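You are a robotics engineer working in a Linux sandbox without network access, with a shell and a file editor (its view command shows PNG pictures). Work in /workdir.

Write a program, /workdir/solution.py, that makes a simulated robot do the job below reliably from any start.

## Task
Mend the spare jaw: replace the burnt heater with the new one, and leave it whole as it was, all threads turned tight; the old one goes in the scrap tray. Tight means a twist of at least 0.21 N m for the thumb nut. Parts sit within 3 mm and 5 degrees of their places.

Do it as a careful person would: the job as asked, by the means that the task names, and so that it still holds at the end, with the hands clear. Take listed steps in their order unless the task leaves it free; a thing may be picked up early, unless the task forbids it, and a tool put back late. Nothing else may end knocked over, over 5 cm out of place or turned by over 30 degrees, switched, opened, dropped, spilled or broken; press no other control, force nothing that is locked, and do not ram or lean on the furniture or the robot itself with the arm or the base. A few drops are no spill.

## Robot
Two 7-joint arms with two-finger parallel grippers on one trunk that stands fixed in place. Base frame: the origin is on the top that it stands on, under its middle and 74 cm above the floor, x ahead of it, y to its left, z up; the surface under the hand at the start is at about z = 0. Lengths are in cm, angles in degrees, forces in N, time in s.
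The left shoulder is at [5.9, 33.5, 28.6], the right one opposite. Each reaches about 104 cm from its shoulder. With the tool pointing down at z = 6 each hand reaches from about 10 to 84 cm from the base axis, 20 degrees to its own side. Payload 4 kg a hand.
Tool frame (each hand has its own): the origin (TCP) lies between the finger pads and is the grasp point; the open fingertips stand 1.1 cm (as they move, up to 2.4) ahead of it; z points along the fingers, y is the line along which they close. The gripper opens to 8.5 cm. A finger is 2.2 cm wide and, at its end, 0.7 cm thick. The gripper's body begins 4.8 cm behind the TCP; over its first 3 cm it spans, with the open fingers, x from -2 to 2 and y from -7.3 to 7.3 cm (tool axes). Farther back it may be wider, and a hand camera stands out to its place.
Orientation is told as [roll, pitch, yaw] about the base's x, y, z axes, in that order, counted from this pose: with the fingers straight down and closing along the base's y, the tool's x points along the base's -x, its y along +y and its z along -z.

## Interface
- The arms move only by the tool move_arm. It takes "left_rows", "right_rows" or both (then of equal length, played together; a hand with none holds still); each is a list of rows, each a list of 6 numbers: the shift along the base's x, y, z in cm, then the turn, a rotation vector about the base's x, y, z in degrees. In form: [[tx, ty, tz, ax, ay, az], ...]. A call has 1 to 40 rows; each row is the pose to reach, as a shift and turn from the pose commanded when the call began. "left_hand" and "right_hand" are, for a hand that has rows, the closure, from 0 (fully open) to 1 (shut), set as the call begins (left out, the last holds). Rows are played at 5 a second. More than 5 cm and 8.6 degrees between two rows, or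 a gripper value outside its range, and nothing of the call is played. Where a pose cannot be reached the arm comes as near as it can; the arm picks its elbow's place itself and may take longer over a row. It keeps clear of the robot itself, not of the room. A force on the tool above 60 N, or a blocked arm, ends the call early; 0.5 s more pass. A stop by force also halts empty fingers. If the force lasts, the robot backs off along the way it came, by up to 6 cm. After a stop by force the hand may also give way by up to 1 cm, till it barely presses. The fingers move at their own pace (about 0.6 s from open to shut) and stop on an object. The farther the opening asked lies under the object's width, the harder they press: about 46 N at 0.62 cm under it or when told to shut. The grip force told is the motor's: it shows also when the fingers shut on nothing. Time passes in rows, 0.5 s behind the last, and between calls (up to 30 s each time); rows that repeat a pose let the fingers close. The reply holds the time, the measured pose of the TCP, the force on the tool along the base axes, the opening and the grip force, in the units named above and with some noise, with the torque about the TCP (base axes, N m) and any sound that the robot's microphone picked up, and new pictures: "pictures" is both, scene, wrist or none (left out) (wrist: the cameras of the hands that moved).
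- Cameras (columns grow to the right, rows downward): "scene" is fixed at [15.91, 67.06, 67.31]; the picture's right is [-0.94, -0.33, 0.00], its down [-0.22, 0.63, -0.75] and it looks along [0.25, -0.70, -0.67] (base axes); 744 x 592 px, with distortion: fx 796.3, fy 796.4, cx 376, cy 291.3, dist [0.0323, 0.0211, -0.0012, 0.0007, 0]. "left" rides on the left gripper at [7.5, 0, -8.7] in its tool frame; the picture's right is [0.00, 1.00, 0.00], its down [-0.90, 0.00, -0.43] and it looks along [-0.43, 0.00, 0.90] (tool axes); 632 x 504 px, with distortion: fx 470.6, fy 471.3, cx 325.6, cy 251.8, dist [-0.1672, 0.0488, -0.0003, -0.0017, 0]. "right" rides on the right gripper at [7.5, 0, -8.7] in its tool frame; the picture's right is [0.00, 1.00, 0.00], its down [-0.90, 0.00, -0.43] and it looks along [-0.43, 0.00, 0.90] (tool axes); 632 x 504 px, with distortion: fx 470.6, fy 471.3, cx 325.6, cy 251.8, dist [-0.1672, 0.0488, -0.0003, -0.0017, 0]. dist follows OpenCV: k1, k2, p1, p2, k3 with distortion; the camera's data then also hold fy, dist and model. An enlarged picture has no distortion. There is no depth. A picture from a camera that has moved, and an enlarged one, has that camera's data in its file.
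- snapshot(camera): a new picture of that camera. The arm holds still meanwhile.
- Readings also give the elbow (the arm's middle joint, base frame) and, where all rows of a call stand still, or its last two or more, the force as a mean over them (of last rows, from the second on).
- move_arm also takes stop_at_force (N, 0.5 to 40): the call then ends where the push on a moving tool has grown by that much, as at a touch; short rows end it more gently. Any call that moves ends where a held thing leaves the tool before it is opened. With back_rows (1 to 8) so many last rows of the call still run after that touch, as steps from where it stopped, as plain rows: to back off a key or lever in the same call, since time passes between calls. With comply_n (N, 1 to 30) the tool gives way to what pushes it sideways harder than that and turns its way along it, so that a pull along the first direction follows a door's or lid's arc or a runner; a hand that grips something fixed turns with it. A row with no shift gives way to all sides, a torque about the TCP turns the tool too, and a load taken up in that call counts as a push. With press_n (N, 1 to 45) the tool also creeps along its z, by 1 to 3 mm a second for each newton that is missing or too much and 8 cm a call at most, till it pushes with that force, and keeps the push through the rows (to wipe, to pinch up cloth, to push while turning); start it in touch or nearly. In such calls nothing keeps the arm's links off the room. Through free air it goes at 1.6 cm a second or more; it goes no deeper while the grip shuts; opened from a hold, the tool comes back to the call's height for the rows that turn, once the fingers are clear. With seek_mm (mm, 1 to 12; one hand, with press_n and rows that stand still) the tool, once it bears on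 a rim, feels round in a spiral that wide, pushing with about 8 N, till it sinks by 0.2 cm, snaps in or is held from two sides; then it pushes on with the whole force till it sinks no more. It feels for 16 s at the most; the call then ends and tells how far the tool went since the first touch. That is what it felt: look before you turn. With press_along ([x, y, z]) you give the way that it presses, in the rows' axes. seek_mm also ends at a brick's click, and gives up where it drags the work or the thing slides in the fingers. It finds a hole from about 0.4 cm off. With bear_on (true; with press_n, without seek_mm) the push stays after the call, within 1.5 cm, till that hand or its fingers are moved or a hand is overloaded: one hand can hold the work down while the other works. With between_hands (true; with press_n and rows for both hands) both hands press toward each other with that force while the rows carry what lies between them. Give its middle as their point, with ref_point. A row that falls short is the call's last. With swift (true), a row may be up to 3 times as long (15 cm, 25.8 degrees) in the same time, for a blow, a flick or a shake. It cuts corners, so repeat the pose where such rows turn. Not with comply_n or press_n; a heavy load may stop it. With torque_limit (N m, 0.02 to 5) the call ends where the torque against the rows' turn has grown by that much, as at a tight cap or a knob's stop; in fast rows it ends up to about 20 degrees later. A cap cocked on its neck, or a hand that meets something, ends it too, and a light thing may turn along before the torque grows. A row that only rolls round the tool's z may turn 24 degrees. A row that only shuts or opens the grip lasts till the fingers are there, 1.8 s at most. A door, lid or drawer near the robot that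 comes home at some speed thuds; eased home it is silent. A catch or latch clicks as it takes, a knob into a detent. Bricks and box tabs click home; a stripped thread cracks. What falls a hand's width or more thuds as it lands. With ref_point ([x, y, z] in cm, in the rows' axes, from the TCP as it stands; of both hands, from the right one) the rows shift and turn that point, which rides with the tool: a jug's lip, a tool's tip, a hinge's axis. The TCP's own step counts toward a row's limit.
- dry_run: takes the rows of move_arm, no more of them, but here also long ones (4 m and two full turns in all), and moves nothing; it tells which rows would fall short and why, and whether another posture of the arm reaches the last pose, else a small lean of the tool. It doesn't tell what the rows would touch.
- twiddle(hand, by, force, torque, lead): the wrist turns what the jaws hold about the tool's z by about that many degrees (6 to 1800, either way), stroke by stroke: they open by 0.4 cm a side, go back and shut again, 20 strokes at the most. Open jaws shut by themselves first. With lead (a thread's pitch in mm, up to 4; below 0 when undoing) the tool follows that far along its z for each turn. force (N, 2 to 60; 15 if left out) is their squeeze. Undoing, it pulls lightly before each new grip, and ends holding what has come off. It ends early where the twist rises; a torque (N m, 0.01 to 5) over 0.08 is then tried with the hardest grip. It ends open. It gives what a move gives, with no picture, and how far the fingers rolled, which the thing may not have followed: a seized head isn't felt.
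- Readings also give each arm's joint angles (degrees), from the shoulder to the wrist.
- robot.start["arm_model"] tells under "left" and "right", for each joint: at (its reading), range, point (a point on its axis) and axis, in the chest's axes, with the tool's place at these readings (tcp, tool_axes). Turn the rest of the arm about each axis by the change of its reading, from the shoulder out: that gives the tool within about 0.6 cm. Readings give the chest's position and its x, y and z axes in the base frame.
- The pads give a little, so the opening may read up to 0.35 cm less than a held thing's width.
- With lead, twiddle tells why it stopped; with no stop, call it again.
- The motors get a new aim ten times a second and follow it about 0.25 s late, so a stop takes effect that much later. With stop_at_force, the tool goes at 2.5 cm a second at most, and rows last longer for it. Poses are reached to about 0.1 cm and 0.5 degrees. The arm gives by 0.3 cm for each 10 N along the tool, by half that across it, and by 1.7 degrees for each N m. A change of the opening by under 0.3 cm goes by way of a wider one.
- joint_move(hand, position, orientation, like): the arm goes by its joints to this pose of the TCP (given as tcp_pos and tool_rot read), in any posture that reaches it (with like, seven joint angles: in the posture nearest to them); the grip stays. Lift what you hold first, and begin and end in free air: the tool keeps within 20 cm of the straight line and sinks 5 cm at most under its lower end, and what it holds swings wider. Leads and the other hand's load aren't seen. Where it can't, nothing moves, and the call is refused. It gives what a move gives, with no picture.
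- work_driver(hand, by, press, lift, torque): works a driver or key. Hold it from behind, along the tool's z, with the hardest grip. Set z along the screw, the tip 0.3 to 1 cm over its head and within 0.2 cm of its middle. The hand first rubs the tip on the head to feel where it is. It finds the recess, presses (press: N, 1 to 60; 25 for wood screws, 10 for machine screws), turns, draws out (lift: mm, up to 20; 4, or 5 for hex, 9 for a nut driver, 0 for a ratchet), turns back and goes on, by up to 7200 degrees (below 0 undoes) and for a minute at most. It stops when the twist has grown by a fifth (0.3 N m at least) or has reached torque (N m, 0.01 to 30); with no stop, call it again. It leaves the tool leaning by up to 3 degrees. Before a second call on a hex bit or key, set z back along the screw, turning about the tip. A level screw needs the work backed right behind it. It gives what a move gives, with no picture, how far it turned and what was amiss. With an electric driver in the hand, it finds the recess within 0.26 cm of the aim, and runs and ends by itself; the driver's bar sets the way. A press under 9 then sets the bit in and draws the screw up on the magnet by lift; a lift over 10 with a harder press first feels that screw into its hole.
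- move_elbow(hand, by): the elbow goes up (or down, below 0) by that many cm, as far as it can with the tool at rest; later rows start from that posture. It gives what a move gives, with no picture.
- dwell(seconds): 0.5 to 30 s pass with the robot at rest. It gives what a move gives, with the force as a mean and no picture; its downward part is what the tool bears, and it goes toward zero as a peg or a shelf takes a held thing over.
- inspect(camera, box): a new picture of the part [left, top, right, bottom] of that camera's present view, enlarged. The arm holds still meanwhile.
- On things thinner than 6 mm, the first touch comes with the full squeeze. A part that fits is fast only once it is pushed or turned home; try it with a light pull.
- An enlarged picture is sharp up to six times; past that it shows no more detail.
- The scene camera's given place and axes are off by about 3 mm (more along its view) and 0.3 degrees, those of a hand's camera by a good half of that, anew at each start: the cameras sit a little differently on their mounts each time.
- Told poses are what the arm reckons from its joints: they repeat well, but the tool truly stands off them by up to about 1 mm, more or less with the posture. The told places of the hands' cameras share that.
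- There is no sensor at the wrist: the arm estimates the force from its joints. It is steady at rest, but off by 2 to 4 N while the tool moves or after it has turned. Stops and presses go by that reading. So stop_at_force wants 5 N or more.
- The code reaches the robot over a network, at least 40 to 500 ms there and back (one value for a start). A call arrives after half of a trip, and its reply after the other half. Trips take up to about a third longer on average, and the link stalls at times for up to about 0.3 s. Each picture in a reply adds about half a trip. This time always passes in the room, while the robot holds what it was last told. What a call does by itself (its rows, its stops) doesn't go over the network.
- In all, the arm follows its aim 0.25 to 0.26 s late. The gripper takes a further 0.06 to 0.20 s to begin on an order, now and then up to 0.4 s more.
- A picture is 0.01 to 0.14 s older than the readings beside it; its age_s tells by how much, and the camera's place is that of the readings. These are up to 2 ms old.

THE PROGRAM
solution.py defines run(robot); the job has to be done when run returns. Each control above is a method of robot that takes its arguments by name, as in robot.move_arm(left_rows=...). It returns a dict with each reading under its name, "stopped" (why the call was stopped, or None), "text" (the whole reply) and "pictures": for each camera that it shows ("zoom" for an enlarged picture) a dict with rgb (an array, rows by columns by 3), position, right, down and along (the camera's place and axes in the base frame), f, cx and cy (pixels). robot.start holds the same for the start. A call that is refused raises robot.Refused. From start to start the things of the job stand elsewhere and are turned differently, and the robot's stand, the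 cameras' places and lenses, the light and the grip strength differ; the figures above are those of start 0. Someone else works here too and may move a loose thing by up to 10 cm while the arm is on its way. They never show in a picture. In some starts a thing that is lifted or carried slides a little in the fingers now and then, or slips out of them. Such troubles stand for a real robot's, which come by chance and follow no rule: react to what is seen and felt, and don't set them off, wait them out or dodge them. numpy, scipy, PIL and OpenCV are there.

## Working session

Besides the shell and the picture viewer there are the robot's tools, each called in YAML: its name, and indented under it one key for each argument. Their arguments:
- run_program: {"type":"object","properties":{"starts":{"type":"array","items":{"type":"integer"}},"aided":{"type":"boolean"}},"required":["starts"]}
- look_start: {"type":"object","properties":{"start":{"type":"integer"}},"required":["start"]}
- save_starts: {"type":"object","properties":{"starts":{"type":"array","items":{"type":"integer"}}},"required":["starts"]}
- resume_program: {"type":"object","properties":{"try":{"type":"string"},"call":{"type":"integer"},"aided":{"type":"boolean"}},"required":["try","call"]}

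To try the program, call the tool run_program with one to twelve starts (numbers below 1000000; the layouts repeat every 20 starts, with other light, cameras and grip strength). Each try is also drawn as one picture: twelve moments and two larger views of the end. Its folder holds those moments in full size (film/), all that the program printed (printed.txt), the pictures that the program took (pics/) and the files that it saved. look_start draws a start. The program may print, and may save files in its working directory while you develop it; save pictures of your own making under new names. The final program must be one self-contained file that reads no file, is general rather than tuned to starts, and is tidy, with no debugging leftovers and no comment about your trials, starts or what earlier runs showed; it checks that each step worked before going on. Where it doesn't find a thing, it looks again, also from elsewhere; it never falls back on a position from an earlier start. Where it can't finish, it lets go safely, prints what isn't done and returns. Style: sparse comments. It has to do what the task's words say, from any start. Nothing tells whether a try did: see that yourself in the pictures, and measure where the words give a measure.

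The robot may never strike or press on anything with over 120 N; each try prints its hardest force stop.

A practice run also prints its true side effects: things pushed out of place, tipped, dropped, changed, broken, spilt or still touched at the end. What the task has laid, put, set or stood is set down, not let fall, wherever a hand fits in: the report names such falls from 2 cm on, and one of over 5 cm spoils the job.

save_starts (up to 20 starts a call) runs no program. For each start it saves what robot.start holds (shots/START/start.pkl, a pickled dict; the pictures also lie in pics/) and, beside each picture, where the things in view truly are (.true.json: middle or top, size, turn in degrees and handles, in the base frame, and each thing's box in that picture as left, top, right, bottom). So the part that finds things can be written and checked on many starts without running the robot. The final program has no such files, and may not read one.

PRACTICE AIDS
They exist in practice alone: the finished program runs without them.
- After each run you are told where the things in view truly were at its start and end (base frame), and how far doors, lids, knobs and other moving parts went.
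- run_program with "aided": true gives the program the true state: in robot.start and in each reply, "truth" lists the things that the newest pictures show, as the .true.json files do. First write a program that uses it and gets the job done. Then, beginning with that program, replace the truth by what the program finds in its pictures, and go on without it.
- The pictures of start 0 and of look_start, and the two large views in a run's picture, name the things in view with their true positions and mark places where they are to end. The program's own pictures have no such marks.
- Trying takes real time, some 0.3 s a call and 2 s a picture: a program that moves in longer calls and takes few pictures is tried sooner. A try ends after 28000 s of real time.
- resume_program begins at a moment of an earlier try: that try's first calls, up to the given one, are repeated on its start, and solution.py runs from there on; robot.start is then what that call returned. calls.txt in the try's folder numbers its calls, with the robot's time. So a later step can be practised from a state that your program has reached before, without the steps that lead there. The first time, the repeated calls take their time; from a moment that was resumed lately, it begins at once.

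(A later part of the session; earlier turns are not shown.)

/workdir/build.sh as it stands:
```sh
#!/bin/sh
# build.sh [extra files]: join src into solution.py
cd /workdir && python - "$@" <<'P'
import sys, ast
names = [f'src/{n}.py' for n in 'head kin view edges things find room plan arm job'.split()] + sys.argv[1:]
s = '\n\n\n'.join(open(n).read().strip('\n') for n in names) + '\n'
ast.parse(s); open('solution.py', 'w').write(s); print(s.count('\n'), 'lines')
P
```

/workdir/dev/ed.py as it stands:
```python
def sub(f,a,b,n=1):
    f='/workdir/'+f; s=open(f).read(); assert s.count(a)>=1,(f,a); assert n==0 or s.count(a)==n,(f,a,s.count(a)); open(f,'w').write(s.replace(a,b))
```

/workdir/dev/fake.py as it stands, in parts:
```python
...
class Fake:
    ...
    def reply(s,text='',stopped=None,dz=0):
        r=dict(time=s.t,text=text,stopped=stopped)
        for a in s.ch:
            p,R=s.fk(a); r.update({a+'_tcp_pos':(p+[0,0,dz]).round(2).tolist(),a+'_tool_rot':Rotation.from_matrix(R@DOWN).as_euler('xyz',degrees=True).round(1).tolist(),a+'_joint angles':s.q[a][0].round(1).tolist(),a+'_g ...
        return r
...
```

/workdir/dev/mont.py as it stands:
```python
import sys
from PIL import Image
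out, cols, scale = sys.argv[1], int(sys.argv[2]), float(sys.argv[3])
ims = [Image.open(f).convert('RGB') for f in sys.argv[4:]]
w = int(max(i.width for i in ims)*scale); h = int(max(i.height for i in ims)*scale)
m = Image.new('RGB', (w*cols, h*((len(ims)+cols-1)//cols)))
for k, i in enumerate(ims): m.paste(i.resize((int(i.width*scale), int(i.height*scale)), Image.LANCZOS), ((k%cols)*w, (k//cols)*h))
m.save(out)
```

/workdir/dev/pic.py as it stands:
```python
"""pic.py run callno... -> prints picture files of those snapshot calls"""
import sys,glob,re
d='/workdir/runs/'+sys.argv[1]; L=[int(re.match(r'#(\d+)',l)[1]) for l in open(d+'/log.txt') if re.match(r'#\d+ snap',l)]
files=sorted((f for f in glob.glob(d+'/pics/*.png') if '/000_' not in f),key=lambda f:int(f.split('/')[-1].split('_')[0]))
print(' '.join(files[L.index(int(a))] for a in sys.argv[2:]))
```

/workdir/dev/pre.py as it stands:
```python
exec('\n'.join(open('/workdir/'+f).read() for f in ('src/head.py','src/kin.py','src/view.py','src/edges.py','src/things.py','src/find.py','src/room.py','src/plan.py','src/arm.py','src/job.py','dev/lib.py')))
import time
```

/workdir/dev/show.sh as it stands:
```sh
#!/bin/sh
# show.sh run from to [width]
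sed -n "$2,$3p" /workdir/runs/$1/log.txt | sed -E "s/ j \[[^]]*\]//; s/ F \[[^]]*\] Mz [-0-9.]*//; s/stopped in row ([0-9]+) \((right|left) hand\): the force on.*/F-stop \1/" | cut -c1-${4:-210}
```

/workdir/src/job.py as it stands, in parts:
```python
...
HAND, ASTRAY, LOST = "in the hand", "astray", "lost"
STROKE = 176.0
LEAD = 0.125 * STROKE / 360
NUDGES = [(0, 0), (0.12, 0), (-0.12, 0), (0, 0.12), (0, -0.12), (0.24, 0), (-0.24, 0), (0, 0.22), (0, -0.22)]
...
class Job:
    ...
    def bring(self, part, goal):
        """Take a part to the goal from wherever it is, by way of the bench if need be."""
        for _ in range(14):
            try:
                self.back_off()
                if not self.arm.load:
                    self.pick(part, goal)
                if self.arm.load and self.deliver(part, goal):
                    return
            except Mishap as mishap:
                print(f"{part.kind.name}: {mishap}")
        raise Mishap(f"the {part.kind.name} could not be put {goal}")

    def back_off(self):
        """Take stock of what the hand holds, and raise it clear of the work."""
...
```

```bash
cd /workdir && f() { dev/show.sh $1 $2 $3 250 | grep -vE "= plan|part_cand|^#[0-9]+ t[0-9]+ (mo|jo) . [0-9]+ (\{'t_hand': 0.0\}| ).*w 8\.[45]|8.60 -> Plan|snap (left|right) $"; }; f 024_start700 704 2646 | grep -E "TRUTH|settle|^crimp|^>> (close|set)|locate" | cut -c1-200 | head -60; echo; f 024_start704 531 1416 | grep -E "TRUTH|settle|^crimp|^>> (close|set)|locate" | cut -c1-200 | head -50
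```

```text
crimp bar: INJECTED
  = locate 3 crimp bar [31.61, -5.0] 14.00 -> (([31.29, -5.16, 6.01, 90.17, 0.04, 35.85] 0.60) ([31.57, -5.06, 5.81, 90.03, 7.87, -2.47] 0.60) ([32.93, -5.11, 5.36, 90.35, -7.05, 88.45] 0.60) ([31.31,
  = locate 3 crimp bar [31.6, -30.2] 9.00 -> (([27.55, -29.97, 3.32, 90.08, 180.01, 61.86] 0.58) ([29.81, -32.34, 8.02, 53.36, 132.38, 44.72] 0.53) ([30.37, -32.49, 9.03, 51.44, 131.13, 43.32] 0.52) (
crimp bar: it is nowhere to be seen
  = locate 3 crimp bar [31.61, -5.0] 14.00 -> (([31.52, -5.03, 5.95, 90.43, 180.14, 2.81] 0.64) ([31.55, -5.01, 6.04, 90.41, 0.05, -1.49] 0.64) ([31.67, -5.03, 6.61, 90.31, 180.12, -67.58] 0.62) ([31.
  = locate 3 crimp bar [31.6, -30.2] 9.00 -> (([27.56, -29.96, 3.3, 90.04, 179.9, 61.76] 0.58) ([29.9, -32.35, 8.13, 52.87, 132.19, 44.37] 0.54) ([30.42, -32.46, 9.09, 51.49, 131.29, 43.41] 0.53) ([36
  = settle crimp bar [31.52, -5.03, 5.95, 90.43, 180.14, 2.81] -> (crimp bar [31.52, -5.03, 5.95, 90.43, -180.0]) 
>> close_on crimp bar<astray [31.52, -5.03, 5.95, 270.43, -180.0]> [31.51, -4.1, 7.73, 270.43, -42.0]
>> set_down crimp bar<in the hand [31.52, -5.03, 5.95, 270.43, -180.0]> on the bench [24.78, 14.0, 8.43, 360.01, 48.0]
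#633 snap right TRUTH ('crimp ', [22.1, 14.0, 7.5], -180.0, 90) ('burnt ', [31.5, -5.0, 4.3], -90.0, 0)
  = locate 3 crimp bar [23.0, 14.0] 14.00 -> (([29.38, -0.15, 5.48, 78.58, -47.31, -49.35] 0.49) ([29.68, -0.32, 7.31, 83.61, 148.61, 51.56] 0.49) ([29.66, -0.42, 7.44, 83.94, -30.7, -58.72] 0.47) ([2
  = locate 3 crimp bar [31.54, -5.02] 14.00 -> (([30.48, -4.66, 6.13, 124.01, 229.15, 48.35] 0.57) ([30.44, -4.9, 6.6, 50.05, -56.81, -44.97] 0.56) ([30.01, -5.33, 5.17, 108.52, 213.25, 58.76] 0.56) (
  = locate 3 crimp bar [31.6, -30.2] 9.00 -> (([26.82, -30.14, 3.91, 89.98, 0.0, 88.33] 0.47) ([27.3, -29.94, 2.19, 90.01, 1.29, 87.74] 0.46) ([36.22, -29.71, 3.93, 90.18, 0.77, 76.93] 0.45) ([27.31, 
crimp bar: it is nowhere to be seen
  = locate 3 crimp bar [23.0, 14.0] 14.00 -> (([28.24, 0.38, 6.35, 85.0, 139.88, -102.47] 0.44) ([28.23, 0.37, 6.34, 85.05, -39.99, 104.49] 0.40) ([28.27, 0.49, 6.24, 85.54, -42.34, 89.52] 0.39) ([27.
  = locate 3 crimp bar [31.54, -5.02] 14.00 -> (([30.48, -4.63, 6.13, 123.98, 229.07, 48.34] 0.57) ([30.49, -4.58, 6.15, 57.05, 131.73, 49.04] 0.56) ([30.42, -5.58, 6.54, 128.34, 55.87, -46.24] 0.55) 
  = locate 3 crimp bar [31.6, -30.2] 9.00 -> (([26.84, -30.17, 3.91, 89.96, 0.11, 88.09] 0.46) ([26.88, -29.66, 3.1, 89.36, 16.99, 88.04] 0.45) ([27.33, -29.96, 2.21, 89.98, 1.37, 87.59] 0.45) ([36.24
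crimp bar: it is nowhere to be seen
  = locate 3 crimp bar [23.0, 14.0] 14.00 -> (([28.15, 0.69, 5.52, 85.45, 139.56, -103.2] 0.42) ([28.14, 0.62, 5.53, 85.09, -39.83, 104.26] 0.41) ([27.89, 2.12, 6.6, 86.91, 124.91, -98.66] 0.40) ([28.
  = locate 3 crimp bar [31.54, -5.02] 14.00 -> (([30.49, -4.63, 6.18, 124.03, 229.09, 48.29] 0.57) ([30.44, -4.92, 6.61, 50.26, -56.61, -45.13] 0.56) ([30.44, -5.57, 6.6, 128.52, 55.91, -46.17] 0.55) 
  = locate 3 crimp bar [31.6, -30.2] 9.00 -> (([27.08, -29.97, 2.16, 89.84, 181.08, -83.2] 0.47) ([26.86, -30.15, 3.99, 89.99, -0.09, 88.07] 0.46) ([27.35, -29.93, 2.29, 90.0, 1.26, 87.54] 0.45) ([26.
crimp bar: it is nowhere to be seen
  = locate 3 crimp bar [23.0, 14.0] 14.00 -> (([27.91, 1.17, 6.45, 88.24, 131.69, -96.99] 0.40) ([28.2, 0.73, 6.15, 85.85, -32.5, 103.18] 0.40) ([28.21, 0.72, 5.86, 86.13, -34.36, 89.02] 0.39) ([27.9,
  = locate 3 crimp bar [31.54, -5.02] 14.00 -> (([30.5, -4.64, 6.16, 124.03, 228.98, 48.29] 0.57) ([30.47, -4.89, 6.64, 50.36, -56.38, -45.19] 0.56) ([30.47, -5.65, 6.66, 128.65, 55.91, -45.98] 0.55) 
  = locate 3 crimp bar [31.6, -30.2] 9.00 -> (([27.34, -29.95, 2.23, 90.03, 1.06, 87.55] 0.47) ([26.84, -30.13, 3.93, 90.0, -0.04, 88.12] 0.45) ([27.24, -29.93, 1.83, 90.24, 180.23, -100.01] 0.44) ([3
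crimp bar: it is nowhere to be seen
  = locate 3 crimp bar [23.0, 14.0] 14.00 -> (([28.21, 0.36, 6.41, 85.0, 139.83, -102.24] 0.43) ([28.24, 0.33, 6.37, 85.03, -39.79, 104.15] 0.40) ([28.27, 0.39, 6.24, 85.52, -41.28, 89.27] 0.40) ([27.
  = locate 3 crimp bar [31.54, -5.02] 14.00 -> (([30.49, -4.67, 6.16, 124.01, 229.11, 48.41] 0.56) ([30.5, -4.58, 6.2, 56.74, 131.23, 48.79] 0.55) ([30.37, -3.67, 6.44, 52.32, -55.51, -46.93] 0.54) ([
  = locate 3 crimp bar [31.6, -30.2] 9.00 -> (([27.64, -30.0, 3.1, 90.31, 0.52, -43.78] 0.48) ([27.67, -29.99, 3.06, 90.04, 180.21, 41.85] 0.48) ([27.31, -29.98, 2.17, 90.03, 1.12, 87.69] 0.47) ([26.8
crimp bar: it is nowhere to be seen
  = locate 3 crimp bar [23.0, 14.0] 14.00 -> (([28.23, 0.41, 6.36, 84.67, 139.76, -102.47] 0.44) ([28.24, 0.36, 6.41, 84.94, -39.69, 103.98] 0.42) ([27.92, 1.29, 6.55, 88.06, 131.91, -97.09] 0.40) ([2
  = locate 3 crimp bar [31.54, -5.02] 14.00 -> (([30.5, -5.08, 6.78, 130.06, 56.54, -44.94] 0.55) ([30.5, -7.31, 6.78, 131.26, 57.11, -43.99] 0.53) ([30.48, -4.59, 6.27, 56.99, 131.3, 49.06] 0.52) ([3
  = locate 3 crimp bar [31.6, -30.2] 9.00 -> (([26.82, -29.61, 3.88, 89.95, 0.16, 88.1] 0.48) ([27.31, -29.95, 2.21, 90.04, 1.34, 87.79] 0.48) ([26.83, -30.43, 3.84, 89.98, -0.13, 87.89] 0.47) ([36.23
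crimp bar: it is nowhere to be seen
  = locate 3 crimp bar [23.0, 14.0] 14.00 -> (([28.22, 0.41, 6.39, 84.67, 139.58, -102.51] 0.46) ([28.24, 0.38, 6.38, 84.97, -40.09, 104.19] 0.43) ([28.19, 0.99, 5.77, 84.93, -40.53, 104.63] 0.40) ([2
  = locate 3 crimp bar [31.54, -5.02] 14.00 -> (([30.49, -4.65, 6.14, 124.15, 229.08, 48.15] 0.57) ([30.53, -4.56, 6.23, 56.62, 131.47, 48.72] 0.55) ([30.94, -3.76, 7.06, 47.32, 125.61, 41.33] 0.54) (
  = locate 3 crimp bar [31.6, -30.2] 9.00 -> (([27.34, -29.96, 2.27, 90.02, 0.9, 87.59] 0.48) ([26.86, -30.01, 3.98, 90.0, -0.62, 88.06] 0.45) ([26.83, -30.1, 4.4, 89.73, -0.62, 87.37] 0.44) ([27.25, 
crimp bar: it is nowhere to be seen
  = locate 3 crimp bar [23.0, 14.0] 14.00 -> (([28.22, 0.41, 6.42, 84.55, 139.66, -102.0] 0.43) ([28.23, 0.42, 6.4, 84.7, -40.33, 104.33] 0.41) ([28.22, 0.91, 5.99, 85.86, -34.69, 89.11] 0.40) ([28.26
  = locate 3 crimp bar [31.54, -5.02] 14.00 -> (([30.49, -4.64, 6.15, 124.08, 229.09, 48.19] 0.57) ([31.4, -4.45, 6.22, 90.16, 0.11, 41.9] 0.56) ([30.45, -5.64, 6.62, 129.2, 56.25, -45.52] 0.55) ([30.
  = locate 3 crimp bar [31.6, -30.2] 9.00 -> (([27.33, -29.93, 2.25, 89.98, 1.16, 87.71] 0.46) ([26.84, -30.0, 3.92, 90.01, -0.5, 88.15] 0.46) ([36.23, -30.04, 3.93, 90.02, 0.29, 77.03] 0.45) ([27.23,
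crimp bar: it is nowhere to be seen
  = locate 3 crimp bar [23.0, 14.0] 14.00 -> (([28.22, 0.43, 6.37, 84.43, 139.4, -102.89] 0.40) ([28.27, 0.41, 6.27, 85.5, -41.5, 89.67] 0.40) ([27.97, 0.57, 5.0, 90.67, -38.98, 95.16] 0.37) ([28.16, 
  = locate 3 crimp bar [31.54, -5.02] 14.00 -> (([30.49, -4.64, 6.16, 123.85, 228.94, 48.36] 0.57) ([30.46, -5.65, 6.66, 128.7, 55.94, -45.99] 0.55) ([30.52, -4.56, 6.22, 57.04, 131.74, 49.01] 0.54) (
  = locate 3 crimp bar [31.6, -30.2] 9.00 -> (([27.5, -30.02, 3.12, 89.98, -0.24, -62.34] 0.49) ([27.69, -30.02, 3.07, 90.04, 180.32, 41.31] 0.48) ([26.85, -30.41, 3.91, 90.0, -0.21, 88.15] 0.46) ([27
crimp bar: it is nowhere to be seen
  = locate 3 crimp bar [23.0, 14.0] 14.00 -> (([28.23, 0.39, 6.38, 84.74, 139.76, -102.02] 0.43) ([28.24, 0.36, 6.41, 84.89, -39.91, 104.1] 0.41) ([28.23, 0.24, 5.75, 88.6, 141.66, -103.55] 0.41) ([28
  = locate 3 crimp bar [31.54, -5.02] 14.00 -> (([30.49, -4.65, 6.14, 123.92, 229.04, 48.39] 0.58) ([30.51, -4.59, 6.19, 57.16, 131.75, 49.16] 0.55) ([30.45, -3.57, 6.59, 50.6, -56.36, -45.65] 0.54) (
  = locate 3 crimp bar [31.6, -30.2] 9.00 -> (([26.84, -30.03, 3.85, 90.02, -0.57, 88.12] 0.47) ([27.32, -29.95, 2.17, 90.01, 1.23, 87.74] 0.46) ([36.23, -29.72, 4.04, 90.22, 1.01, 76.17] 0.45) ([27.3
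crimp bar: it is nowhere to be seen
  = locate 3 crimp bar [23.0, 14.0] 14.00 -> (([28.18, 0.64, 5.46, 85.36, -39.79, 104.37] 0.43) ([28.17, 0.64, 5.49, 85.74, 140.1, -102.97] 0.42) ([27.93, 0.95, 6.37, 87.31, 125.9, -98.37] 0.41) ([27.
  = locate 3 crimp bar [31.54, -5.02] 14.00 -> (([30.47, -4.65, 6.18, 124.05, 229.1, 48.29] 0.57) ([30.5, -4.6, 6.23, 56.61, 131.32, 48.72] 0.56) ([30.48, -6.53, 6.2, 59.09, 133.25, 50.53] 0.55) ([30.
  = locate 3 crimp bar [31.6, -30.2] 9.00 -> (([26.86, -30.14, 3.9, 90.0, -0.15, 88.07] 0.49) ([26.86, -29.24, 3.84, 89.79, 5.24, 88.02] 0.49) ([27.34, -29.97, 2.21, 89.99, 1.18, 87.66] 0.46) ([26.88,
crimp bar: it is nowhere to be seen
  = locate 3 crimp bar [23.0, 14.0] 14.00 -> (([28.16, 0.6, 5.46, 85.41, -39.79, 104.5] 0.43) ([28.18, 0.56, 5.46, 85.54, 139.74, -103.41] 0.42) ([27.91, 0.92, 6.22, 87.38, -54.03, 98.0] 0.42) ([27.92
  = locate 3 crimp bar [31.54, -5.02] 14.00 -> (([30.49, -4.66, 6.12, 124.4, 229.28, 47.99] 0.56) ([30.46, -4.91, 6.61, 50.82, -56.19, -45.61] 0.56) ([30.45, -5.61, 6.59, 128.81, 56.02, -45.88] 0.55) 
  = locate 3 crimp bar [31.6, -30.2] 9.00 -> (([27.32, -29.92, 2.22, 90.03, 1.43, 87.84] 0.47) ([26.83, -30.12, 3.94, 90.0, 0.22, 88.3] 0.47) ([36.22, -29.7, 3.98, 90.15, 0.74, 76.85] 0.45) ([27.22, -
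crimp bar: it is nowhere to be seen

crimp bar: INJECTED
  = locate 3 crimp bar [55.0, -3.51] 14.00 -> (([54.94, -2.22, 5.35, -0.3, -7.77, 88.33] 0.58) ([55.06, -3.34, 5.39, -0.32, 180.09, 41.89] 0.57) ([55.06, -3.36, 5.47, -0.05, 0.63, -42.52] 0.57) ([54.9
  = locate 3 crimp bar [54.2, 13.8] 6.00 -> (([56.28, 13.05, 2.05, -2.57, 179.88, -88.95] 0.55) ([59.85, 12.94, 2.05, -2.54, -0.23, 86.88] 0.55) ([55.42, 13.1, 2.07, -2.49, 0.16, 88.43] 0.55) ([56.2, 
  = locate 3 crimp bar [80.2, -3.6] 9.00 -> (([79.65, -8.07, 1.61, -0.28, 1.3, 78.44] 0.63) ([79.57, -8.06, 1.76, -0.25, 181.37, -78.27] 0.58) ([80.16, -7.96, 2.17, 0.69, -2.83, 77.02] 0.57) ([80.37, 
  = locate 1 crimp bar [31.2, 48.4] 6.00 -> () 
  = locate 3 crimp bar [48.8, 20.2] 6.00 -> (([51.49, 15.32, 7.95, 168.52, 125.31, -100.49] 0.48) ([51.33, 15.29, 8.2, 167.05, 124.72, -93.48] 0.47) ([51.46, 15.3, 8.03, 168.06, -54.92, 101.31] 0.45) 
  = locate 3 crimp bar [48.8, 23.8] 6.00 -> (([47.62, 19.27, 5.35, 90.18, -39.96, 93.96] 0.46) ([48.51, 23.27, 1.67, 89.75, 170.07, -92.23] 0.45) ([47.62, 20.55, 6.4, 91.1, -27.77, 93.25] 0.44) ([48.5
  = settle crimp bar [79.65, -8.07, 1.61, -0.28, 1.3, 78.44] -> (crimp bar [79.65, -8.07, 1.61, -0.28, 0.0]) 
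>> close_on crimp bar<astray [79.65, -8.07, 1.61, 179.72, 0.0]> [78.55, -8.07, 3.0, 179.72, 48.0]
crimp bar: the fingers did not close on it
#465 snap left TRUTH ('scrap ', [80.0, -2.8, 1.5], 0.0, 0)
  = locate 3 crimp bar [79.65, -8.07] 14.00 -> (([79.58, 0.73, 3.51, -0.24, 179.9, 42.26] 0.57) ([79.58, 0.73, 3.43, -0.18, -0.18, -44.37] 0.54) ([79.59, 0.73, 3.43, -0.15, -0.15, -44.39] 0.54) ([79.5
  = locate 3 crimp bar [54.2, 13.8] 6.00 -> (([55.07, 13.19, 1.21, -1.95, 175.53, -81.44] 0.52) ([59.09, 13.1, 1.71, -2.31, -1.93, 81.12] 0.52) ([57.99, 13.14, 1.67, -2.29, -2.12, 81.21] 0.52) ([59.21
  = locate 3 crimp bar [55.07, -3.53] 14.00 -> (([54.96, -3.71, 5.65, -0.33, -0.36, 1.76] 0.71) ([54.96, -3.55, 5.64, -0.33, -0.11, -10.77] 0.65) ([56.02, -5.38, 4.8, -0.18, 0.04, 29.98] 0.61) ([56.0,
  = locate 3 crimp bar [48.8, 20.2] 6.00 -> (([47.31, 24.14, 3.28, 94.93, 36.63, 93.83] 0.41) ([47.66, 21.65, 4.57, 98.2, 39.89, 95.35] 0.40) ([47.28, 24.32, 3.01, 93.71, 19.15, 93.24] 0.39) ([47.24, 
  = locate 3 crimp bar [48.8, 23.8] 6.00 -> (([48.6, 24.33, 1.9, 90.06, 171.58, -92.78] 0.37) ([48.57, 23.37, 2.12, 90.31, -8.02, 95.06] 0.36) ([48.57, 24.2, 2.17, 90.13, -7.86, 95.02] 0.36) ([48.57, 
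  = settle crimp bar [54.96, -3.71, 5.65, -0.33, -0.36, 1.76] -> (crimp bar [54.96, -3.71, 5.65, -0.33, 0.0]) 
>> close_on crimp bar<astray [54.96, -3.71, 5.65, 179.67, 0.0]> [54.96, -3.71, 7.35, 179.67, 0.0]
crimp bar: the left arm fell short of its goal
>> set_down crimp bar<in the hand [54.96, -3.71, 5.65, 179.67, 0.0]> on the bench [43.0, -22.0, 2.6, 179.92, 0.0]
#597 snap left TRUTH ('crimp ', [43.0, -22.1, 10.1], 0.0, 1)
#605 snap left TRUTH ('crimp ', [43.1, -22.1, 1.0], 0.0, 0) ('burnt ', [55.0, -3.5, 4.3], 0.0, 0)
  = locate 3 crimp bar [43.0, -22.0] 14.00 -> (([43.3, -21.87, 1.55, -0.07, -0.11, 1.06] 0.69) ([43.27, -21.88, 1.6, -0.04, 179.86, -0.88] 0.67) ([43.38, -22.15, 0.95, 1.76, 175.76, 0.77] 0.60) ([43.2
  = locate 3 crimp bar [54.0, 13.8] 6.00 -> (([59.36, 13.07, 1.83, -2.35, -1.34, 81.58] 0.55) ([58.26, 13.05, 1.49, -1.68, 173.92, -81.61] 0.52) ([57.6, 13.14, 1.86, -2.52, 179.54, -81.69] 0.52) ([57.
  = locate 3 crimp bar [55.07, -3.53] 14.00 -> (([56.13, -1.44, 5.57, 0.42, 181.05, -79.44] 0.60) ([56.13, -1.41, 5.51, 0.28, 0.74, 79.64] 0.59) ([54.34, -1.82, 5.25, 1.5, -11.27, 82.09] 0.58) ([55.93
  = locate 3 crimp bar [80.2, -3.6] 9.00 -> (([80.15, 0.94, 3.46, -0.25, -0.12, -48.59] 0.53) ([80.13, 0.94, 3.46, -0.23, -0.22, -48.16] 0.51) ([80.21, -7.51, 3.41, -0.25, 0.12, 90.37] 0.49) ([80.41, 
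  = locate 3 crimp bar [48.6, 20.2] 6.00 -> (([47.62, 20.79, 3.66, 88.71, -8.34, 82.63] 0.45) ([47.64, 20.27, 3.32, 88.65, -7.97, 82.53] 0.43) ([47.59, 19.61, 3.62, 88.22, -3.18, 84.1] 0.43) ([47.7, 2
  = settle crimp bar [43.3, -21.87, 1.55, -0.07, -0.11, 1.06] -> (crimp bar [43.3, -21.87, 1.55, -0.07, 0.0]) 
>> close_on crimp bar<astray [43.3, -21.87, 1.55, 179.93, 0.0]> [43.3, -21.87, 3.25, 179.93, 0.0]
>> set_down crimp bar<in the hand [43.3, -21.87, 1.55, 179.93, 0.0]> on the bench [43.0, -22.0, 2.6, 179.92, 0.0]
#732 snap left TRUTH ('crimp ', [42.8, -22.0, 10.1], 0.0, 0)
#740 snap left TRUTH ('crimp ', [42.8, -22.1, 1.0], 0.0, 0)
  = locate 3 crimp bar [43.0, -22.0] 14.00 -> (([42.84, -21.66, 2.16, 1.72, -9.21, 80.58] 0.65) ([42.8, -21.71, 1.67, 0.33, 178.51, -71.36] 0.60) ([42.87, -21.66, 1.82, 1.09, -4.41, 71.53] 0.58) ([42.
  = locate 3 crimp bar [54.2, 13.8] 6.00 -> (([55.05, 13.19, 1.16, -1.91, 175.47, -81.46] 0.53) ([57.74, 13.15, 1.61, -2.47, -0.87, 81.36] 0.53) ([59.61, 13.07, 1.65, -2.37, -1.72, 81.18] 0.52) ([58.5
  = locate 3 crimp bar [55.07, -3.53] 14.00 -> (([55.92, -1.92, 4.54, -0.61, 3.93, 82.08] 0.65) ([54.32, -1.83, 5.2, 1.54, -11.53, 82.06] 0.59) ([56.15, -1.44, 5.59, 0.37, 180.99, -79.35] 0.56) ([56.1
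  = locate 3 crimp bar [80.2, -3.6] 9.00 -> (([79.95, -7.5, 3.27, -0.24, 179.87, -90.22] 0.55) ([79.26, -7.49, 3.24, -0.32, 179.96, -90.42] 0.52) ([79.31, -6.7, 3.35, -0.35, 179.99, -46.78] 0.52) ([79
  = locate 3 crimp bar [48.8, 20.2] 6.00 -> (([47.64, 20.29, 7.05, 95.38, 39.69, 94.19] 0.42) ([47.64, 20.28, 7.0, 95.46, 40.13, 94.19] 0.42) ([47.31, 23.36, 3.89, 94.85, 32.53, 93.71] 0.41) ([47.33, 
  = locate 3 crimp bar [48.8, 23.8] 6.00 -> (([48.54, 22.66, 1.78, 90.23, 171.64, -94.48] 0.37) ([48.53, 24.58, 1.6, 89.89, 168.27, -93.61] 0.37) ([48.53, 23.76, 2.29, 90.12, -7.65, 95.39] 0.36) ([48.
  = settle crimp bar [55.92, -1.92, 4.54, -0.61, 3.93, 82.08] -> (crimp bar [55.92, -1.92, 4.54, -0.61, 3.93]) 
crimp bar: no way to take it was found
  = locate 3 crimp bar [55.92, -1.92] 14.00 -> (([52.81, -7.19, 3.0, 1.58, -9.66, 82.38] 0.57) ([51.72, -7.23, 2.72, -0.07, 2.17, 83.36] 0.53) ([52.81, -7.2, 3.05, 1.63, 170.37, -82.2] 0.52) ([55.13, 
  = locate 3 crimp bar [42.8, -22.0] 6.00 -> (([42.89, -22.11, 0.73, 0.04, -0.02, -0.08] 0.91) ([42.89, -22.11, 0.78, 0.02, 179.92, 0.19] 0.91) ([42.88, -21.83, 0.81, 0.05, 179.81, -18.44] 0.75) ([42.
  = settle crimp bar [42.89, -22.11, 0.73, 0.04, -0.02, -0.08] -> (crimp bar [42.89, -22.11, 0.9, 0.04, 0.0]) 
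>> close_on crimp bar<astray [42.89, -22.11, 0.9, 180.04, 0.0]> [42.89, -22.11, 2.6, 180.04, 0.0]
>> set_down crimp bar<in the hand [42.89, -22.11, 0.9, 180.04, 0.0]> on the bench [43.0, -22.0, 2.6, 179.92, 0.0]
#907 snap right TRUTH ('crimp ', [43.0, -22.0, 10.7], 0.0, 0)
#915 snap right TRUTH ('crimp ', [43.1, -21.9, 1.0], 0.0, 0)
  = locate 3 crimp bar [43.0, -22.0] 14.00 -> (([43.12, -21.93, 0.82, -0.02, 0.04, -0.52] 0.93) ([43.13, -21.93, 0.86, 0.02, 180.05, 0.72] 0.91) ([43.13, -21.92, 0.9, -0.05, 180.1, -1.51] 0.77) ([43.1
  = settle crimp bar [43.12, -21.93, 0.82, -0.02, 0.04, -0.52] -> (crimp bar [43.12, -21.93, 0.9, -0.02, 0.0]) 
```

```bash
cd /workdir && python - <<'P'
exec(open('/workdir/dev/ed.py').read())
sub('src/job.py', '''        for _ in range(14):
            try:
                self.back_off()
''', '''        deadline = self.arm.reply["time"] + PATIENCE
        for _ in range(14):
            if self.arm.reply["time"] > deadline and not self.arm.load:
                break
            try:
                self.back_off()
''')
sub('src/job.py', '''STROKE = 176.0
''', '''PATIENCE = 900
STROKE = 176.0
''')
P
./build.sh && cp solution.py fallback_v2.py && (OMP_NUM_THREADS=1 timeout 200 python dev/fake.py 4 | cut -c1-150)
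```

```text
1626 lines
4 The jaw is mended. | CPU 30 | []
    sim 778 cpu 29 swings 7 picks 12 fall 0.0 UP costs r9 r11 r6 r14 r9 r8 r7 r12 r11 r16 r14 r17 r5 r10 r9 r4 r9 r6 r5 r4 r4 r3 r9 r8 r11 r9
```

run_program:
  starts: [800,801,802,803,804,805,807,808,811,813,816,819]

```text
start 800: the program ran to its end; ended at 1271 s after 533 calls; force stops 0; side effects: none; picture: runs/025_start800/film.png
truly, at the start (base frame, cm): new heater middle [27.7, 23.2, 0.8], turned 152.0 degrees; crimp bar middle [31.5, -5.0, 5.0], turned -90.0 degrees; spacer sleeve middle [31.5, 1.2, 6.6], turned -90.0 degrees; spacer sleeve middle [31.5, -11.2, 6.6], turned -90.0 degrees; thumb nut middle [31.5, 1.2, 8.2], turned -90.0 degrees; thumb nut middle [31.5, -11.2, 8.2], turned -90.0 degrees; scrap top [31.5, -30.0, 0.5], turned -90.0 degrees; leaflet middle [60.8, -8.4, 13.3], turned -101.0 degrees; scrap tray middle [31.5, -30.0, 1.5], turned -90.0 degrees
truly, at the end (base frame, cm): new heater middle [31.5, -5.0, 4.3], turned 90.0 degrees; crimp bar middle [31.5, -4.9, 5.0], turned -90.0 degrees; spacer sleeve middle [31.5, 1.2, 6.6], turned -180.0 degrees; spacer sleeve middle [31.6, -11.1, 6.6], turned -120.0 degrees; thumb nut middle [31.5, 1.2, 8.2], turned -2.0 degrees; thumb nut middle [31.5, -11.2, 8.2], turned 33.0 degrees; burnt heater middle [31.6, -29.9, 1.3], turned -90.0 degrees; scrap top [31.5, -30.0, 0.5], turned -90.0 degrees
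new heater: the fingers did not close on it
The jaw is mended.

start 801: the program ran to its end; ended at 1015 s after 413 calls; force stops 0; side effects: none; picture: runs/025_start801/film.png
truly, at the start (base frame, cm): new heater middle [18.2, 18.8, 0.8], turned 85.0 degrees; crimp bar middle [26.5, 5.0, 5.0], turned -90.0 degrees; spacer sleeve middle [26.5, 11.2, 6.6], turned -90.0 degrees; spacer sleeve middle [26.5, -1.2, 6.6], turned -90.0 degrees; thumb nut middle [26.5, 11.2, 8.2], turned -90.0 degrees; thumb nut middle [26.5, -1.2, 8.2], turned -90.0 degrees; scrap top [26.5, -20.0, 0.5], turned -90.0 degrees; leaflet middle [47.9, 14.5, 13.3], turned -104.0 degrees; scrap tray middle [26.5, -20.0, 1.5], turned -90.0 degrees
truly, at the end (base frame, cm): crimp bar middle [26.5, 5.0, 5.0], turned -90.0 degrees; spacer sleeve middle [26.5, 11.2, 6.6], turned -90.0 degrees; spacer sleeve middle [26.4, -1.2, 6.6], turned -150.0 degrees; thumb nut middle [26.5, 11.2, 8.2], turned 26.0 degrees; thumb nut middle [26.5, -1.2, 8.2], turned -155.0 degrees; burnt heater middle [26.5, -20.3, 1.3], turned -90.0 degrees; scrap top [26.5, -20.0, 0.5], turned -90.0 degrees
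The jaw is mended.

start 802: the program ran to its end; ended at 972 s after 413 calls; force stops 0; side effects: none; picture: runs/025_start802/film.png
truly, at the start (base frame, cm): new heater middle [32.3, 16.9, 0.8], turned -34.0 degrees; crimp bar middle [31.5, 0.0, 5.0], turned -90.0 degrees; spacer sleeve middle [31.5, 6.2, 6.6], turned -90.0 degrees; spacer sleeve middle [31.5, -6.2, 6.6], turned -90.0 degrees; thumb nut middle [31.5, 6.2, 8.2], turned -90.0 degrees; thumb nut middle [31.5, -6.2, 8.2], turned -90.0 degrees; scrap top [31.5, -25.0, 0.5], turned -90.0 degrees; leaflet middle [58.2, -12.6, 13.3], turned -89.0 degrees; scrap tray middle [31.5, -25.0, 1.5], turned -90.0 degrees
truly, at the end (base frame, cm): crimp bar middle [31.5, -0.1, 5.0], turned -90.0 degrees; spacer sleeve middle [31.5, -6.3, 6.6], turned -150.0 degrees; thumb nut middle [31.5, -6.2, 8.2], turned 36.0 degrees; burnt heater middle [31.4, -25.0, 1.3], turned -90.0 degrees; scrap top [31.5, -25.0, 0.5], turned -90.0 degrees
The jaw is mended.

start 803: the program ran to its end; ended at 2064 s after 903 calls; force stops 0; side effects: none; picture: runs/025_start803/film.png
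truly, at the start (base frame, cm): new heater middle [42.7, 19.9, 0.8], turned 160.0 degrees; crimp bar middle [31.5, 5.0, 5.0], turned -90.0 degrees; spacer sleeve middle [31.5, 11.2, 6.6], turned -90.0 degrees; spacer sleeve middle [31.5, -1.2, 6.6], turned -90.0 degrees; thumb nut middle [31.5, 11.2, 8.2], turned -90.0 degrees; thumb nut middle [31.5, -1.2, 8.2], turned -90.0 degrees; scrap top [31.5, -20.0, 0.5], turned -90.0 degrees; leaflet middle [61.2, -3.6, 13.3], turned -84.0 degrees; scrap tray middle [31.5, -20.0, 1.5], turned -90.0 degrees
truly, at the end (base frame, cm): new heater middle [31.5, 5.0, 4.3], turned 90.0 degrees; crimp bar middle [31.6, 5.0, 5.0], turned -90.0 degrees; spacer sleeve middle [31.6, 11.2, 6.6], turned -90.0 degrees; spacer sleeve middle [31.6, -1.1, 6.6], turned -30.0 degrees; thumb nut middle [31.5, 11.2, 8.2], turned 64.0 degrees; thumb nut middle [31.5, -1.2, 8.2], turned 83.0 degrees; burnt heater middle [31.6, -20.0, 1.3], turned -90.0 degrees; scrap top [31.5, -20.0, 0.5], turned -90.0 degrees
new heater: it is no longer in the fingers
new heater: no way to take it was found
new heater: no way to take it was found
new heater: no way to take it was found
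thumb nut: it left the fingers
thumb nut: it is no longer in the fingers
The jaw is mended.

start 804: the program ran to its end; ended at 1968 s after 828 calls; force stops 0; side effects: none; picture: runs/025_start804/film.png
truly, at the start (base frame, cm): new heater middle [45.1, 5.6, 0.8], turned -19.0 degrees; crimp bar middle [55.0, -3.5, 5.0], turned 0.0 degrees; spacer sleeve middle [48.8, -3.5, 6.6], turned 0.0 degrees; spacer sleeve middle [61.2, -3.5, 6.6], turned 0.0 degrees; thumb nut middle [48.8, -3.5, 8.2], turned 0.0 degrees; thumb nut middle [61.2, -3.5, 8.2], turned 0.0 degrees; scrap top [80.0, -3.5, 0.5], turned 0.0 degrees; leaflet middle [68.4, 21.3, 13.3], turned -2.0 degrees
truly, at the end (base frame, cm): new heater middle [55.0, -3.5, 4.3], turned 0.0 degrees; crimp bar middle [54.9, -3.5, 5.0], turned -180.0 degrees; spacer sleeve middle [48.8, -3.5, 6.6], turned -120.0 degrees; spacer sleeve middle [61.1, -3.5, 6.6], turned 0.0 degrees; thumb nut middle [48.8, -3.5, 8.2], turned 54.0 degrees; thumb nut middle [61.2, -3.5, 8.2], turned 175.0 degrees; burnt heater middle [80.0, -3.6, 1.3], turned 0.0 degrees; scrap top [80.0, -3.5, 0.5], turned 0.0 degrees
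thumb nut: it left the fingers
crimp bar: it left the fingers
crimp bar: the left arm fell short of its goal
crimp bar: no way to take it was found
The jaw is mended.

start 805: the program ran to its end; ended at 1645 s after 666 calls; force stops 0; side effects: none; picture: runs/025_start805/film.png
truly, at the start (base frame, cm): new heater middle [3.8, 9.8, 0.8], turned 139.0 degrees; crimp bar middle [21.5, 0.0, 5.0], turned -90.0 degrees; spacer sleeve middle [21.5, 6.2, 6.6], turned -90.0 degrees; spacer sleeve middle [21.5, -6.2, 6.6], turned -90.0 degrees; thumb nut middle [21.5, 6.2, 8.2], turned -90.0 degrees; thumb nut middle [21.5, -6.2, 8.2], turned -90.0 degrees; scrap top [21.5, -25.0, 0.5], turned -90.0 degrees; leaflet middle [48.6, 3.3, 13.3], turned -87.0 degrees; scrap tray middle [21.5, -25.0, 1.5], turned -90.0 degrees
truly, at the end (base frame, cm): crimp bar middle [21.5, -0.1, 5.0], turned -90.0 degrees; spacer sleeve middle [21.5, 6.2, 6.6], turned -90.0 degrees; spacer sleeve middle [21.6, -6.2, 6.6], turned 180.0 degrees; thumb nut middle [21.5, -6.2, 8.2], turned 25.0 degrees; burnt heater middle [21.6, -25.0, 1.3], turned -90.0 degrees
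The jaw is mended.

start 807: the program ran to its end; ended at 1134 s after 485 calls; force stops 0; side effects: none; picture: runs/025_start807/film.png
truly, at the start (base frame, cm): new heater middle [24.2, 20.2, 0.8], turned 47.0 degrees; crimp bar middle [31.5, -5.0, 5.0], turned -90.0 degrees; spacer sleeve middle [31.5, 1.2, 6.6], turned -90.0 degrees; spacer sleeve middle [31.5, -11.2, 6.6], turned -90.0 degrees; thumb nut middle [31.5, 1.2, 8.2], turned -90.0 degrees; thumb nut middle [31.5, -11.2, 8.2], turned -90.0 degrees; scrap top [31.5, -30.0, 0.5], turned -90.0 degrees; leaflet middle [54.4, 7.8, 13.3], turned -92.0 degrees; scrap tray middle [31.5, -30.0, 1.5], turned -90.0 degrees
truly, at the end (base frame, cm): crimp bar middle [31.5, -5.0, 5.0], turned -90.0 degrees; spacer sleeve middle [31.6, 1.2, 6.6], turned -150.0 degrees; thumb nut middle [31.5, 1.2, 8.2], turned 26.0 degrees; burnt heater middle [31.7, -29.9, 1.3], turned -90.0 degrees; scrap top [31.5, -30.0, 0.5], turned -90.0 degrees
thumb nut: it left the fingers
The jaw is mended.

start 808: the program ran to its end; ended at 1084 s after 416 calls; force stops 0; side effects: none; picture: runs/025_start808/film.png
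truly, at the start (base frame, cm): new heater middle [26.9, 21.6, 0.8], turned -87.0 degrees; crimp bar middle [31.5, 0.0, 5.0], turned -90.0 degrees; spacer sleeve middle [31.5, 6.2, 6.6], turned -90.0 degrees; spacer sleeve middle [31.5, -6.2, 6.6], turned -90.0 degrees; thumb nut middle [31.5, 6.2, 8.2], turned -90.0 degrees; thumb nut middle [31.5, -6.2, 8.2], turned -90.0 degrees; scrap top [31.5, -25.0, 0.5], turned -90.0 degrees; scrap tray middle [31.5, -25.0, 1.5], turned -90.0 degrees; leaflet middle [61.2, 8.2, 13.3], turned -103.0 degrees
truly, at the end (base frame, cm): new heater middle [31.5, 0.0, 4.3], turned -90.0 degrees; crimp bar middle [31.6, 0.0, 5.0], turned -90.0 degrees; spacer sleeve middle [31.5, 6.1, 6.6], turned -151.0 degrees; spacer sleeve middle [31.5, -6.2, 6.6], turned -90.0 degrees; thumb nut middle [31.5, 6.2, 8.2], turned -97.0 degrees; thumb nut middle [31.5, -6.2, 8.2], turned -12.0 degrees; burnt heater middle [31.5, -25.4, 1.3], turned -90.0 degrees; scrap top [31.5, -25.0, 0.5], turned -90.0 degrees
The jaw is mended.

start 811: the program ran to its end; ended at 1390 s after 555 calls; force stops 0; side effects: none; picture: runs/025_start811/film.png
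truly, at the start (base frame, cm): new heater middle [4.9, 18.5, 0.8], turned 89.0 degrees; crimp bar middle [26.5, 5.0, 5.0], turned -90.0 degrees; spacer sleeve middle [26.5, 11.2, 6.6], turned -90.0 degrees; spacer sleeve middle [26.5, -1.2, 6.6], turned -90.0 degrees; thumb nut middle [26.5, 11.2, 8.2], turned -90.0 degrees; thumb nut middle [26.5, -1.2, 8.2], turned -90.0 degrees; scrap top [26.5, -20.0, 0.5], turned -90.0 degrees; leaflet middle [52.3, 8.0, 13.3], turned -99.0 degrees; scrap tray middle [26.5, -20.0, 1.5], turned -90.0 degrees
truly, at the end (base frame, cm): new heater middle [4.9, 18.5, 0.8], turned 89.0 degrees; crimp bar middle [23.2, 24.3, 7.5], turned 45.0 degrees; spacer sleeve middle [30.9, 22.0, 0.8], turned -90.0 degrees; spacer sleeve middle [6.9, 15.5, 0.8], turned -99.0 degrees; thumb nut middle [8.1, 10.4, 0.8], turned -113.0 degrees; thumb nut middle [17.0, -2.0, 0.8], turned -75.0 degrees; burnt heater middle [26.5, 5.0, 4.3], turned -90.0 degrees; scrap top [26.5, -20.0, 0.5], turned -90.0 degrees
crimp bar: it left the fingers
crimp bar: it is nowhere to be seen
crimp bar: it is nowhere to be seen
crimp bar: it is nowhere to be seen
crimp bar: it is nowhere to be seen
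Stopped: the crimp bar could not be put on the bench.
Not done: take the jaw apart; put the burnt heater in the scrap tray; fit the new heater; put the bar and the sleeves back; tighten both thumb nuts.

start 813: the program ran to its end; ended at 1013 s after 433 calls; force stops 0; side effects: none; picture: runs/025_start813/film.png
truly, at the start (base frame, cm): new heater middle [12.2, 3.1, 0.8], turned 156.0 degrees; crimp bar middle [26.5, 0.0, 5.0], turned -90.0 degrees; spacer sleeve middle [26.5, 6.2, 6.6], turned -90.0 degrees; spacer sleeve middle [26.5, -6.2, 6.6], turned -90.0 degrees; thumb nut middle [26.5, 6.2, 8.2], turned -90.0 degrees; thumb nut middle [26.5, -6.2, 8.2], turned -90.0 degrees; scrap top [26.5, -25.0, 0.5], turned -90.0 degrees; leaflet middle [54.0, -7.9, 13.3], turned -71.0 degrees; scrap tray middle [26.5, -25.0, 1.5], turned -90.0 degrees
truly, at the end (base frame, cm): crimp bar middle [26.5, 0.0, 5.0], turned -90.0 degrees; spacer sleeve middle [26.6, 6.2, 6.6], turned -149.0 degrees; spacer sleeve middle [26.5, -6.1, 6.6], turned -30.0 degrees; thumb nut middle [26.5, 6.2, 8.2], turned 46.0 degrees; thumb nut middle [26.5, -6.2, 8.2], turned 25.0 degrees; burnt heater middle [26.5, -25.1, 1.3], turned -90.0 degrees; scrap top [26.5, -25.0, 0.5], turned -90.0 degrees
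The jaw is mended.

start 816: the program ran to its end; ended at 1128 s after 534 calls; force stops 0; side effects: none; picture: runs/025_start816/film.png
truly, at the start (base frame, cm): new heater middle [22.4, 23.5, 0.8], turned 107.0 degrees; crimp bar middle [31.5, 0.0, 5.0], turned -90.0 degrees; spacer sleeve middle [31.5, 6.2, 6.6], turned -90.0 degrees; spacer sleeve middle [31.5, -6.2, 6.6], turned -90.0 degrees; thumb nut middle [31.5, 6.2, 8.2], turned -90.0 degrees; thumb nut middle [31.5, -6.2, 8.2], turned -90.0 degrees; leaflet middle [57.1, -7.8, 13.3], turned -89.0 degrees; scrap tray middle [31.5, -25.0, 1.5], turned -90.0 degrees
truly, at the end (base frame, cm): crimp bar middle [31.6, 0.0, 5.0], turned -90.0 degrees; spacer sleeve middle [31.6, 6.2, 6.6], turned -150.0 degrees; spacer sleeve middle [31.6, -6.2, 6.6], turned -90.0 degrees; thumb nut middle [31.5, 6.2, 8.2], turned -103.0 degrees; thumb nut middle [31.5, -6.2, 8.2], turned -110.0 degrees; burnt heater middle [31.7, -25.2, 1.3], turned -90.0 degrees; scrap top [31.5, -25.0, 0.5], turned -90.0 degrees
The jaw is mended.

start 819: the program ran to its end; ended at 1711 s after 658 calls; force stops 0; side effects: none; picture: runs/025_start819/film.png
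truly, at the start (base frame, cm): new heater middle [22.6, 22.8, 0.8], turned -3.0 degrees; crimp bar middle [31.5, 0.0, 5.0], turned -90.0 degrees; spacer sleeve middle [31.5, 6.2, 6.6], turned -90.0 degrees; spacer sleeve middle [31.5, -6.2, 6.6], turned -90.0 degrees; thumb nut middle [31.5, 6.2, 8.2], turned -90.0 degrees; thumb nut middle [31.5, -6.2, 8.2], turned -90.0 degrees; scrap top [31.5, -25.0, 0.5], turned -90.0 degrees; leaflet middle [57.0, -1.3, 13.3], turned -90.0 degrees; scrap tray middle [31.5, -25.0, 1.5], turned -90.0 degrees
truly, at the end (base frame, cm): new heater middle [31.5, 0.0, 4.3], turned 90.0 degrees; crimp bar middle [31.5, 0.1, 5.0], turned 90.0 degrees; spacer sleeve middle [31.4, 6.2, 6.6], turned -180.0 degrees; spacer sleeve middle [31.5, -6.1, 6.6], turned -90.0 degrees; thumb nut middle [31.5, 6.2, 8.2], turned -87.0 degrees; thumb nut middle [31.5, -6.2, 8.2], turned -8.0 degrees; burnt heater middle [31.5, -24.9, 1.3], turned -90.0 degrees
crimp bar: it left the fingers
crimp bar: something is in the way where it was to be set down
crimp bar: something is in the way where it was to be set down
The jaw is mended.
```

```bash
cd /workdir
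head -5 runs/025_start811/calls.txt | cut -c1-200; grep -n -i "left the tool" runs/025_start8*/calls.txt | cut -c1-200; ls runs/025_start811/pics | head -80 | tr '\n' ' '; for r in 700:704 703:498 704:531; do d=024_start${r%:*}; sed -n "${r#*:},\$p" runs/$d/log.txt | grep -m3 -oE "^#[0-9]+ snap" | tr -d '#snap' | xargs python dev/pic.py $d; done > /tmp/files; python dev/mont.py /tmp/m.png 3 0.8 $(cat /tmp/files)
```

```text
1 1.2 s move_arm
2 2.0 s move_arm
3 5.3 s joint_move
4 10.9 s joint_move
5 10.9 s snapshot
000_left.json 000_left.png 000_right.json 000_right.png 000_scene.json 000_scene.png 007_scene.json 007_scene.png 011_right.json 011_right.png 015_right.json 015_right.png 018_right.json 018_right.png 023_right.json 023_right.png 030_right.json 030_right.png 033_right.json 033_right.png 037_right.json 037_right.png 040_right.json 040_right.png 044_right.json 044_right.png 095_right.json 095_right.png 102_right.json 102_right.png 147_right.json 147_right.png 153_right.json 153_right.png 164_right.json 164_right.png 170_right.json 170_right.png 180_right.json 180_right.png 185_right.json 185_right.png 201_right.json 201_right.png 204_right.json 204_right.png 208_right.json 208_right.png 230_right.json 230_right.png 234_right.json 234_right.png 237_right.json 237_right.png 241_right.json 241_right.png 244_right.json 244_right.png 247_right.json 247_right.png 251_right.json 251_right.png 254_right.json 254_right.png 259_right.json 259_right.png 262_right.json 262_right.png 265_right.json 265_right.png 268_right.json 268_right.png 273_right.json 273_right.png 281_left.json 281_left.png 284_left.json 284_left.png 287_left.json 287_left.png 
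```

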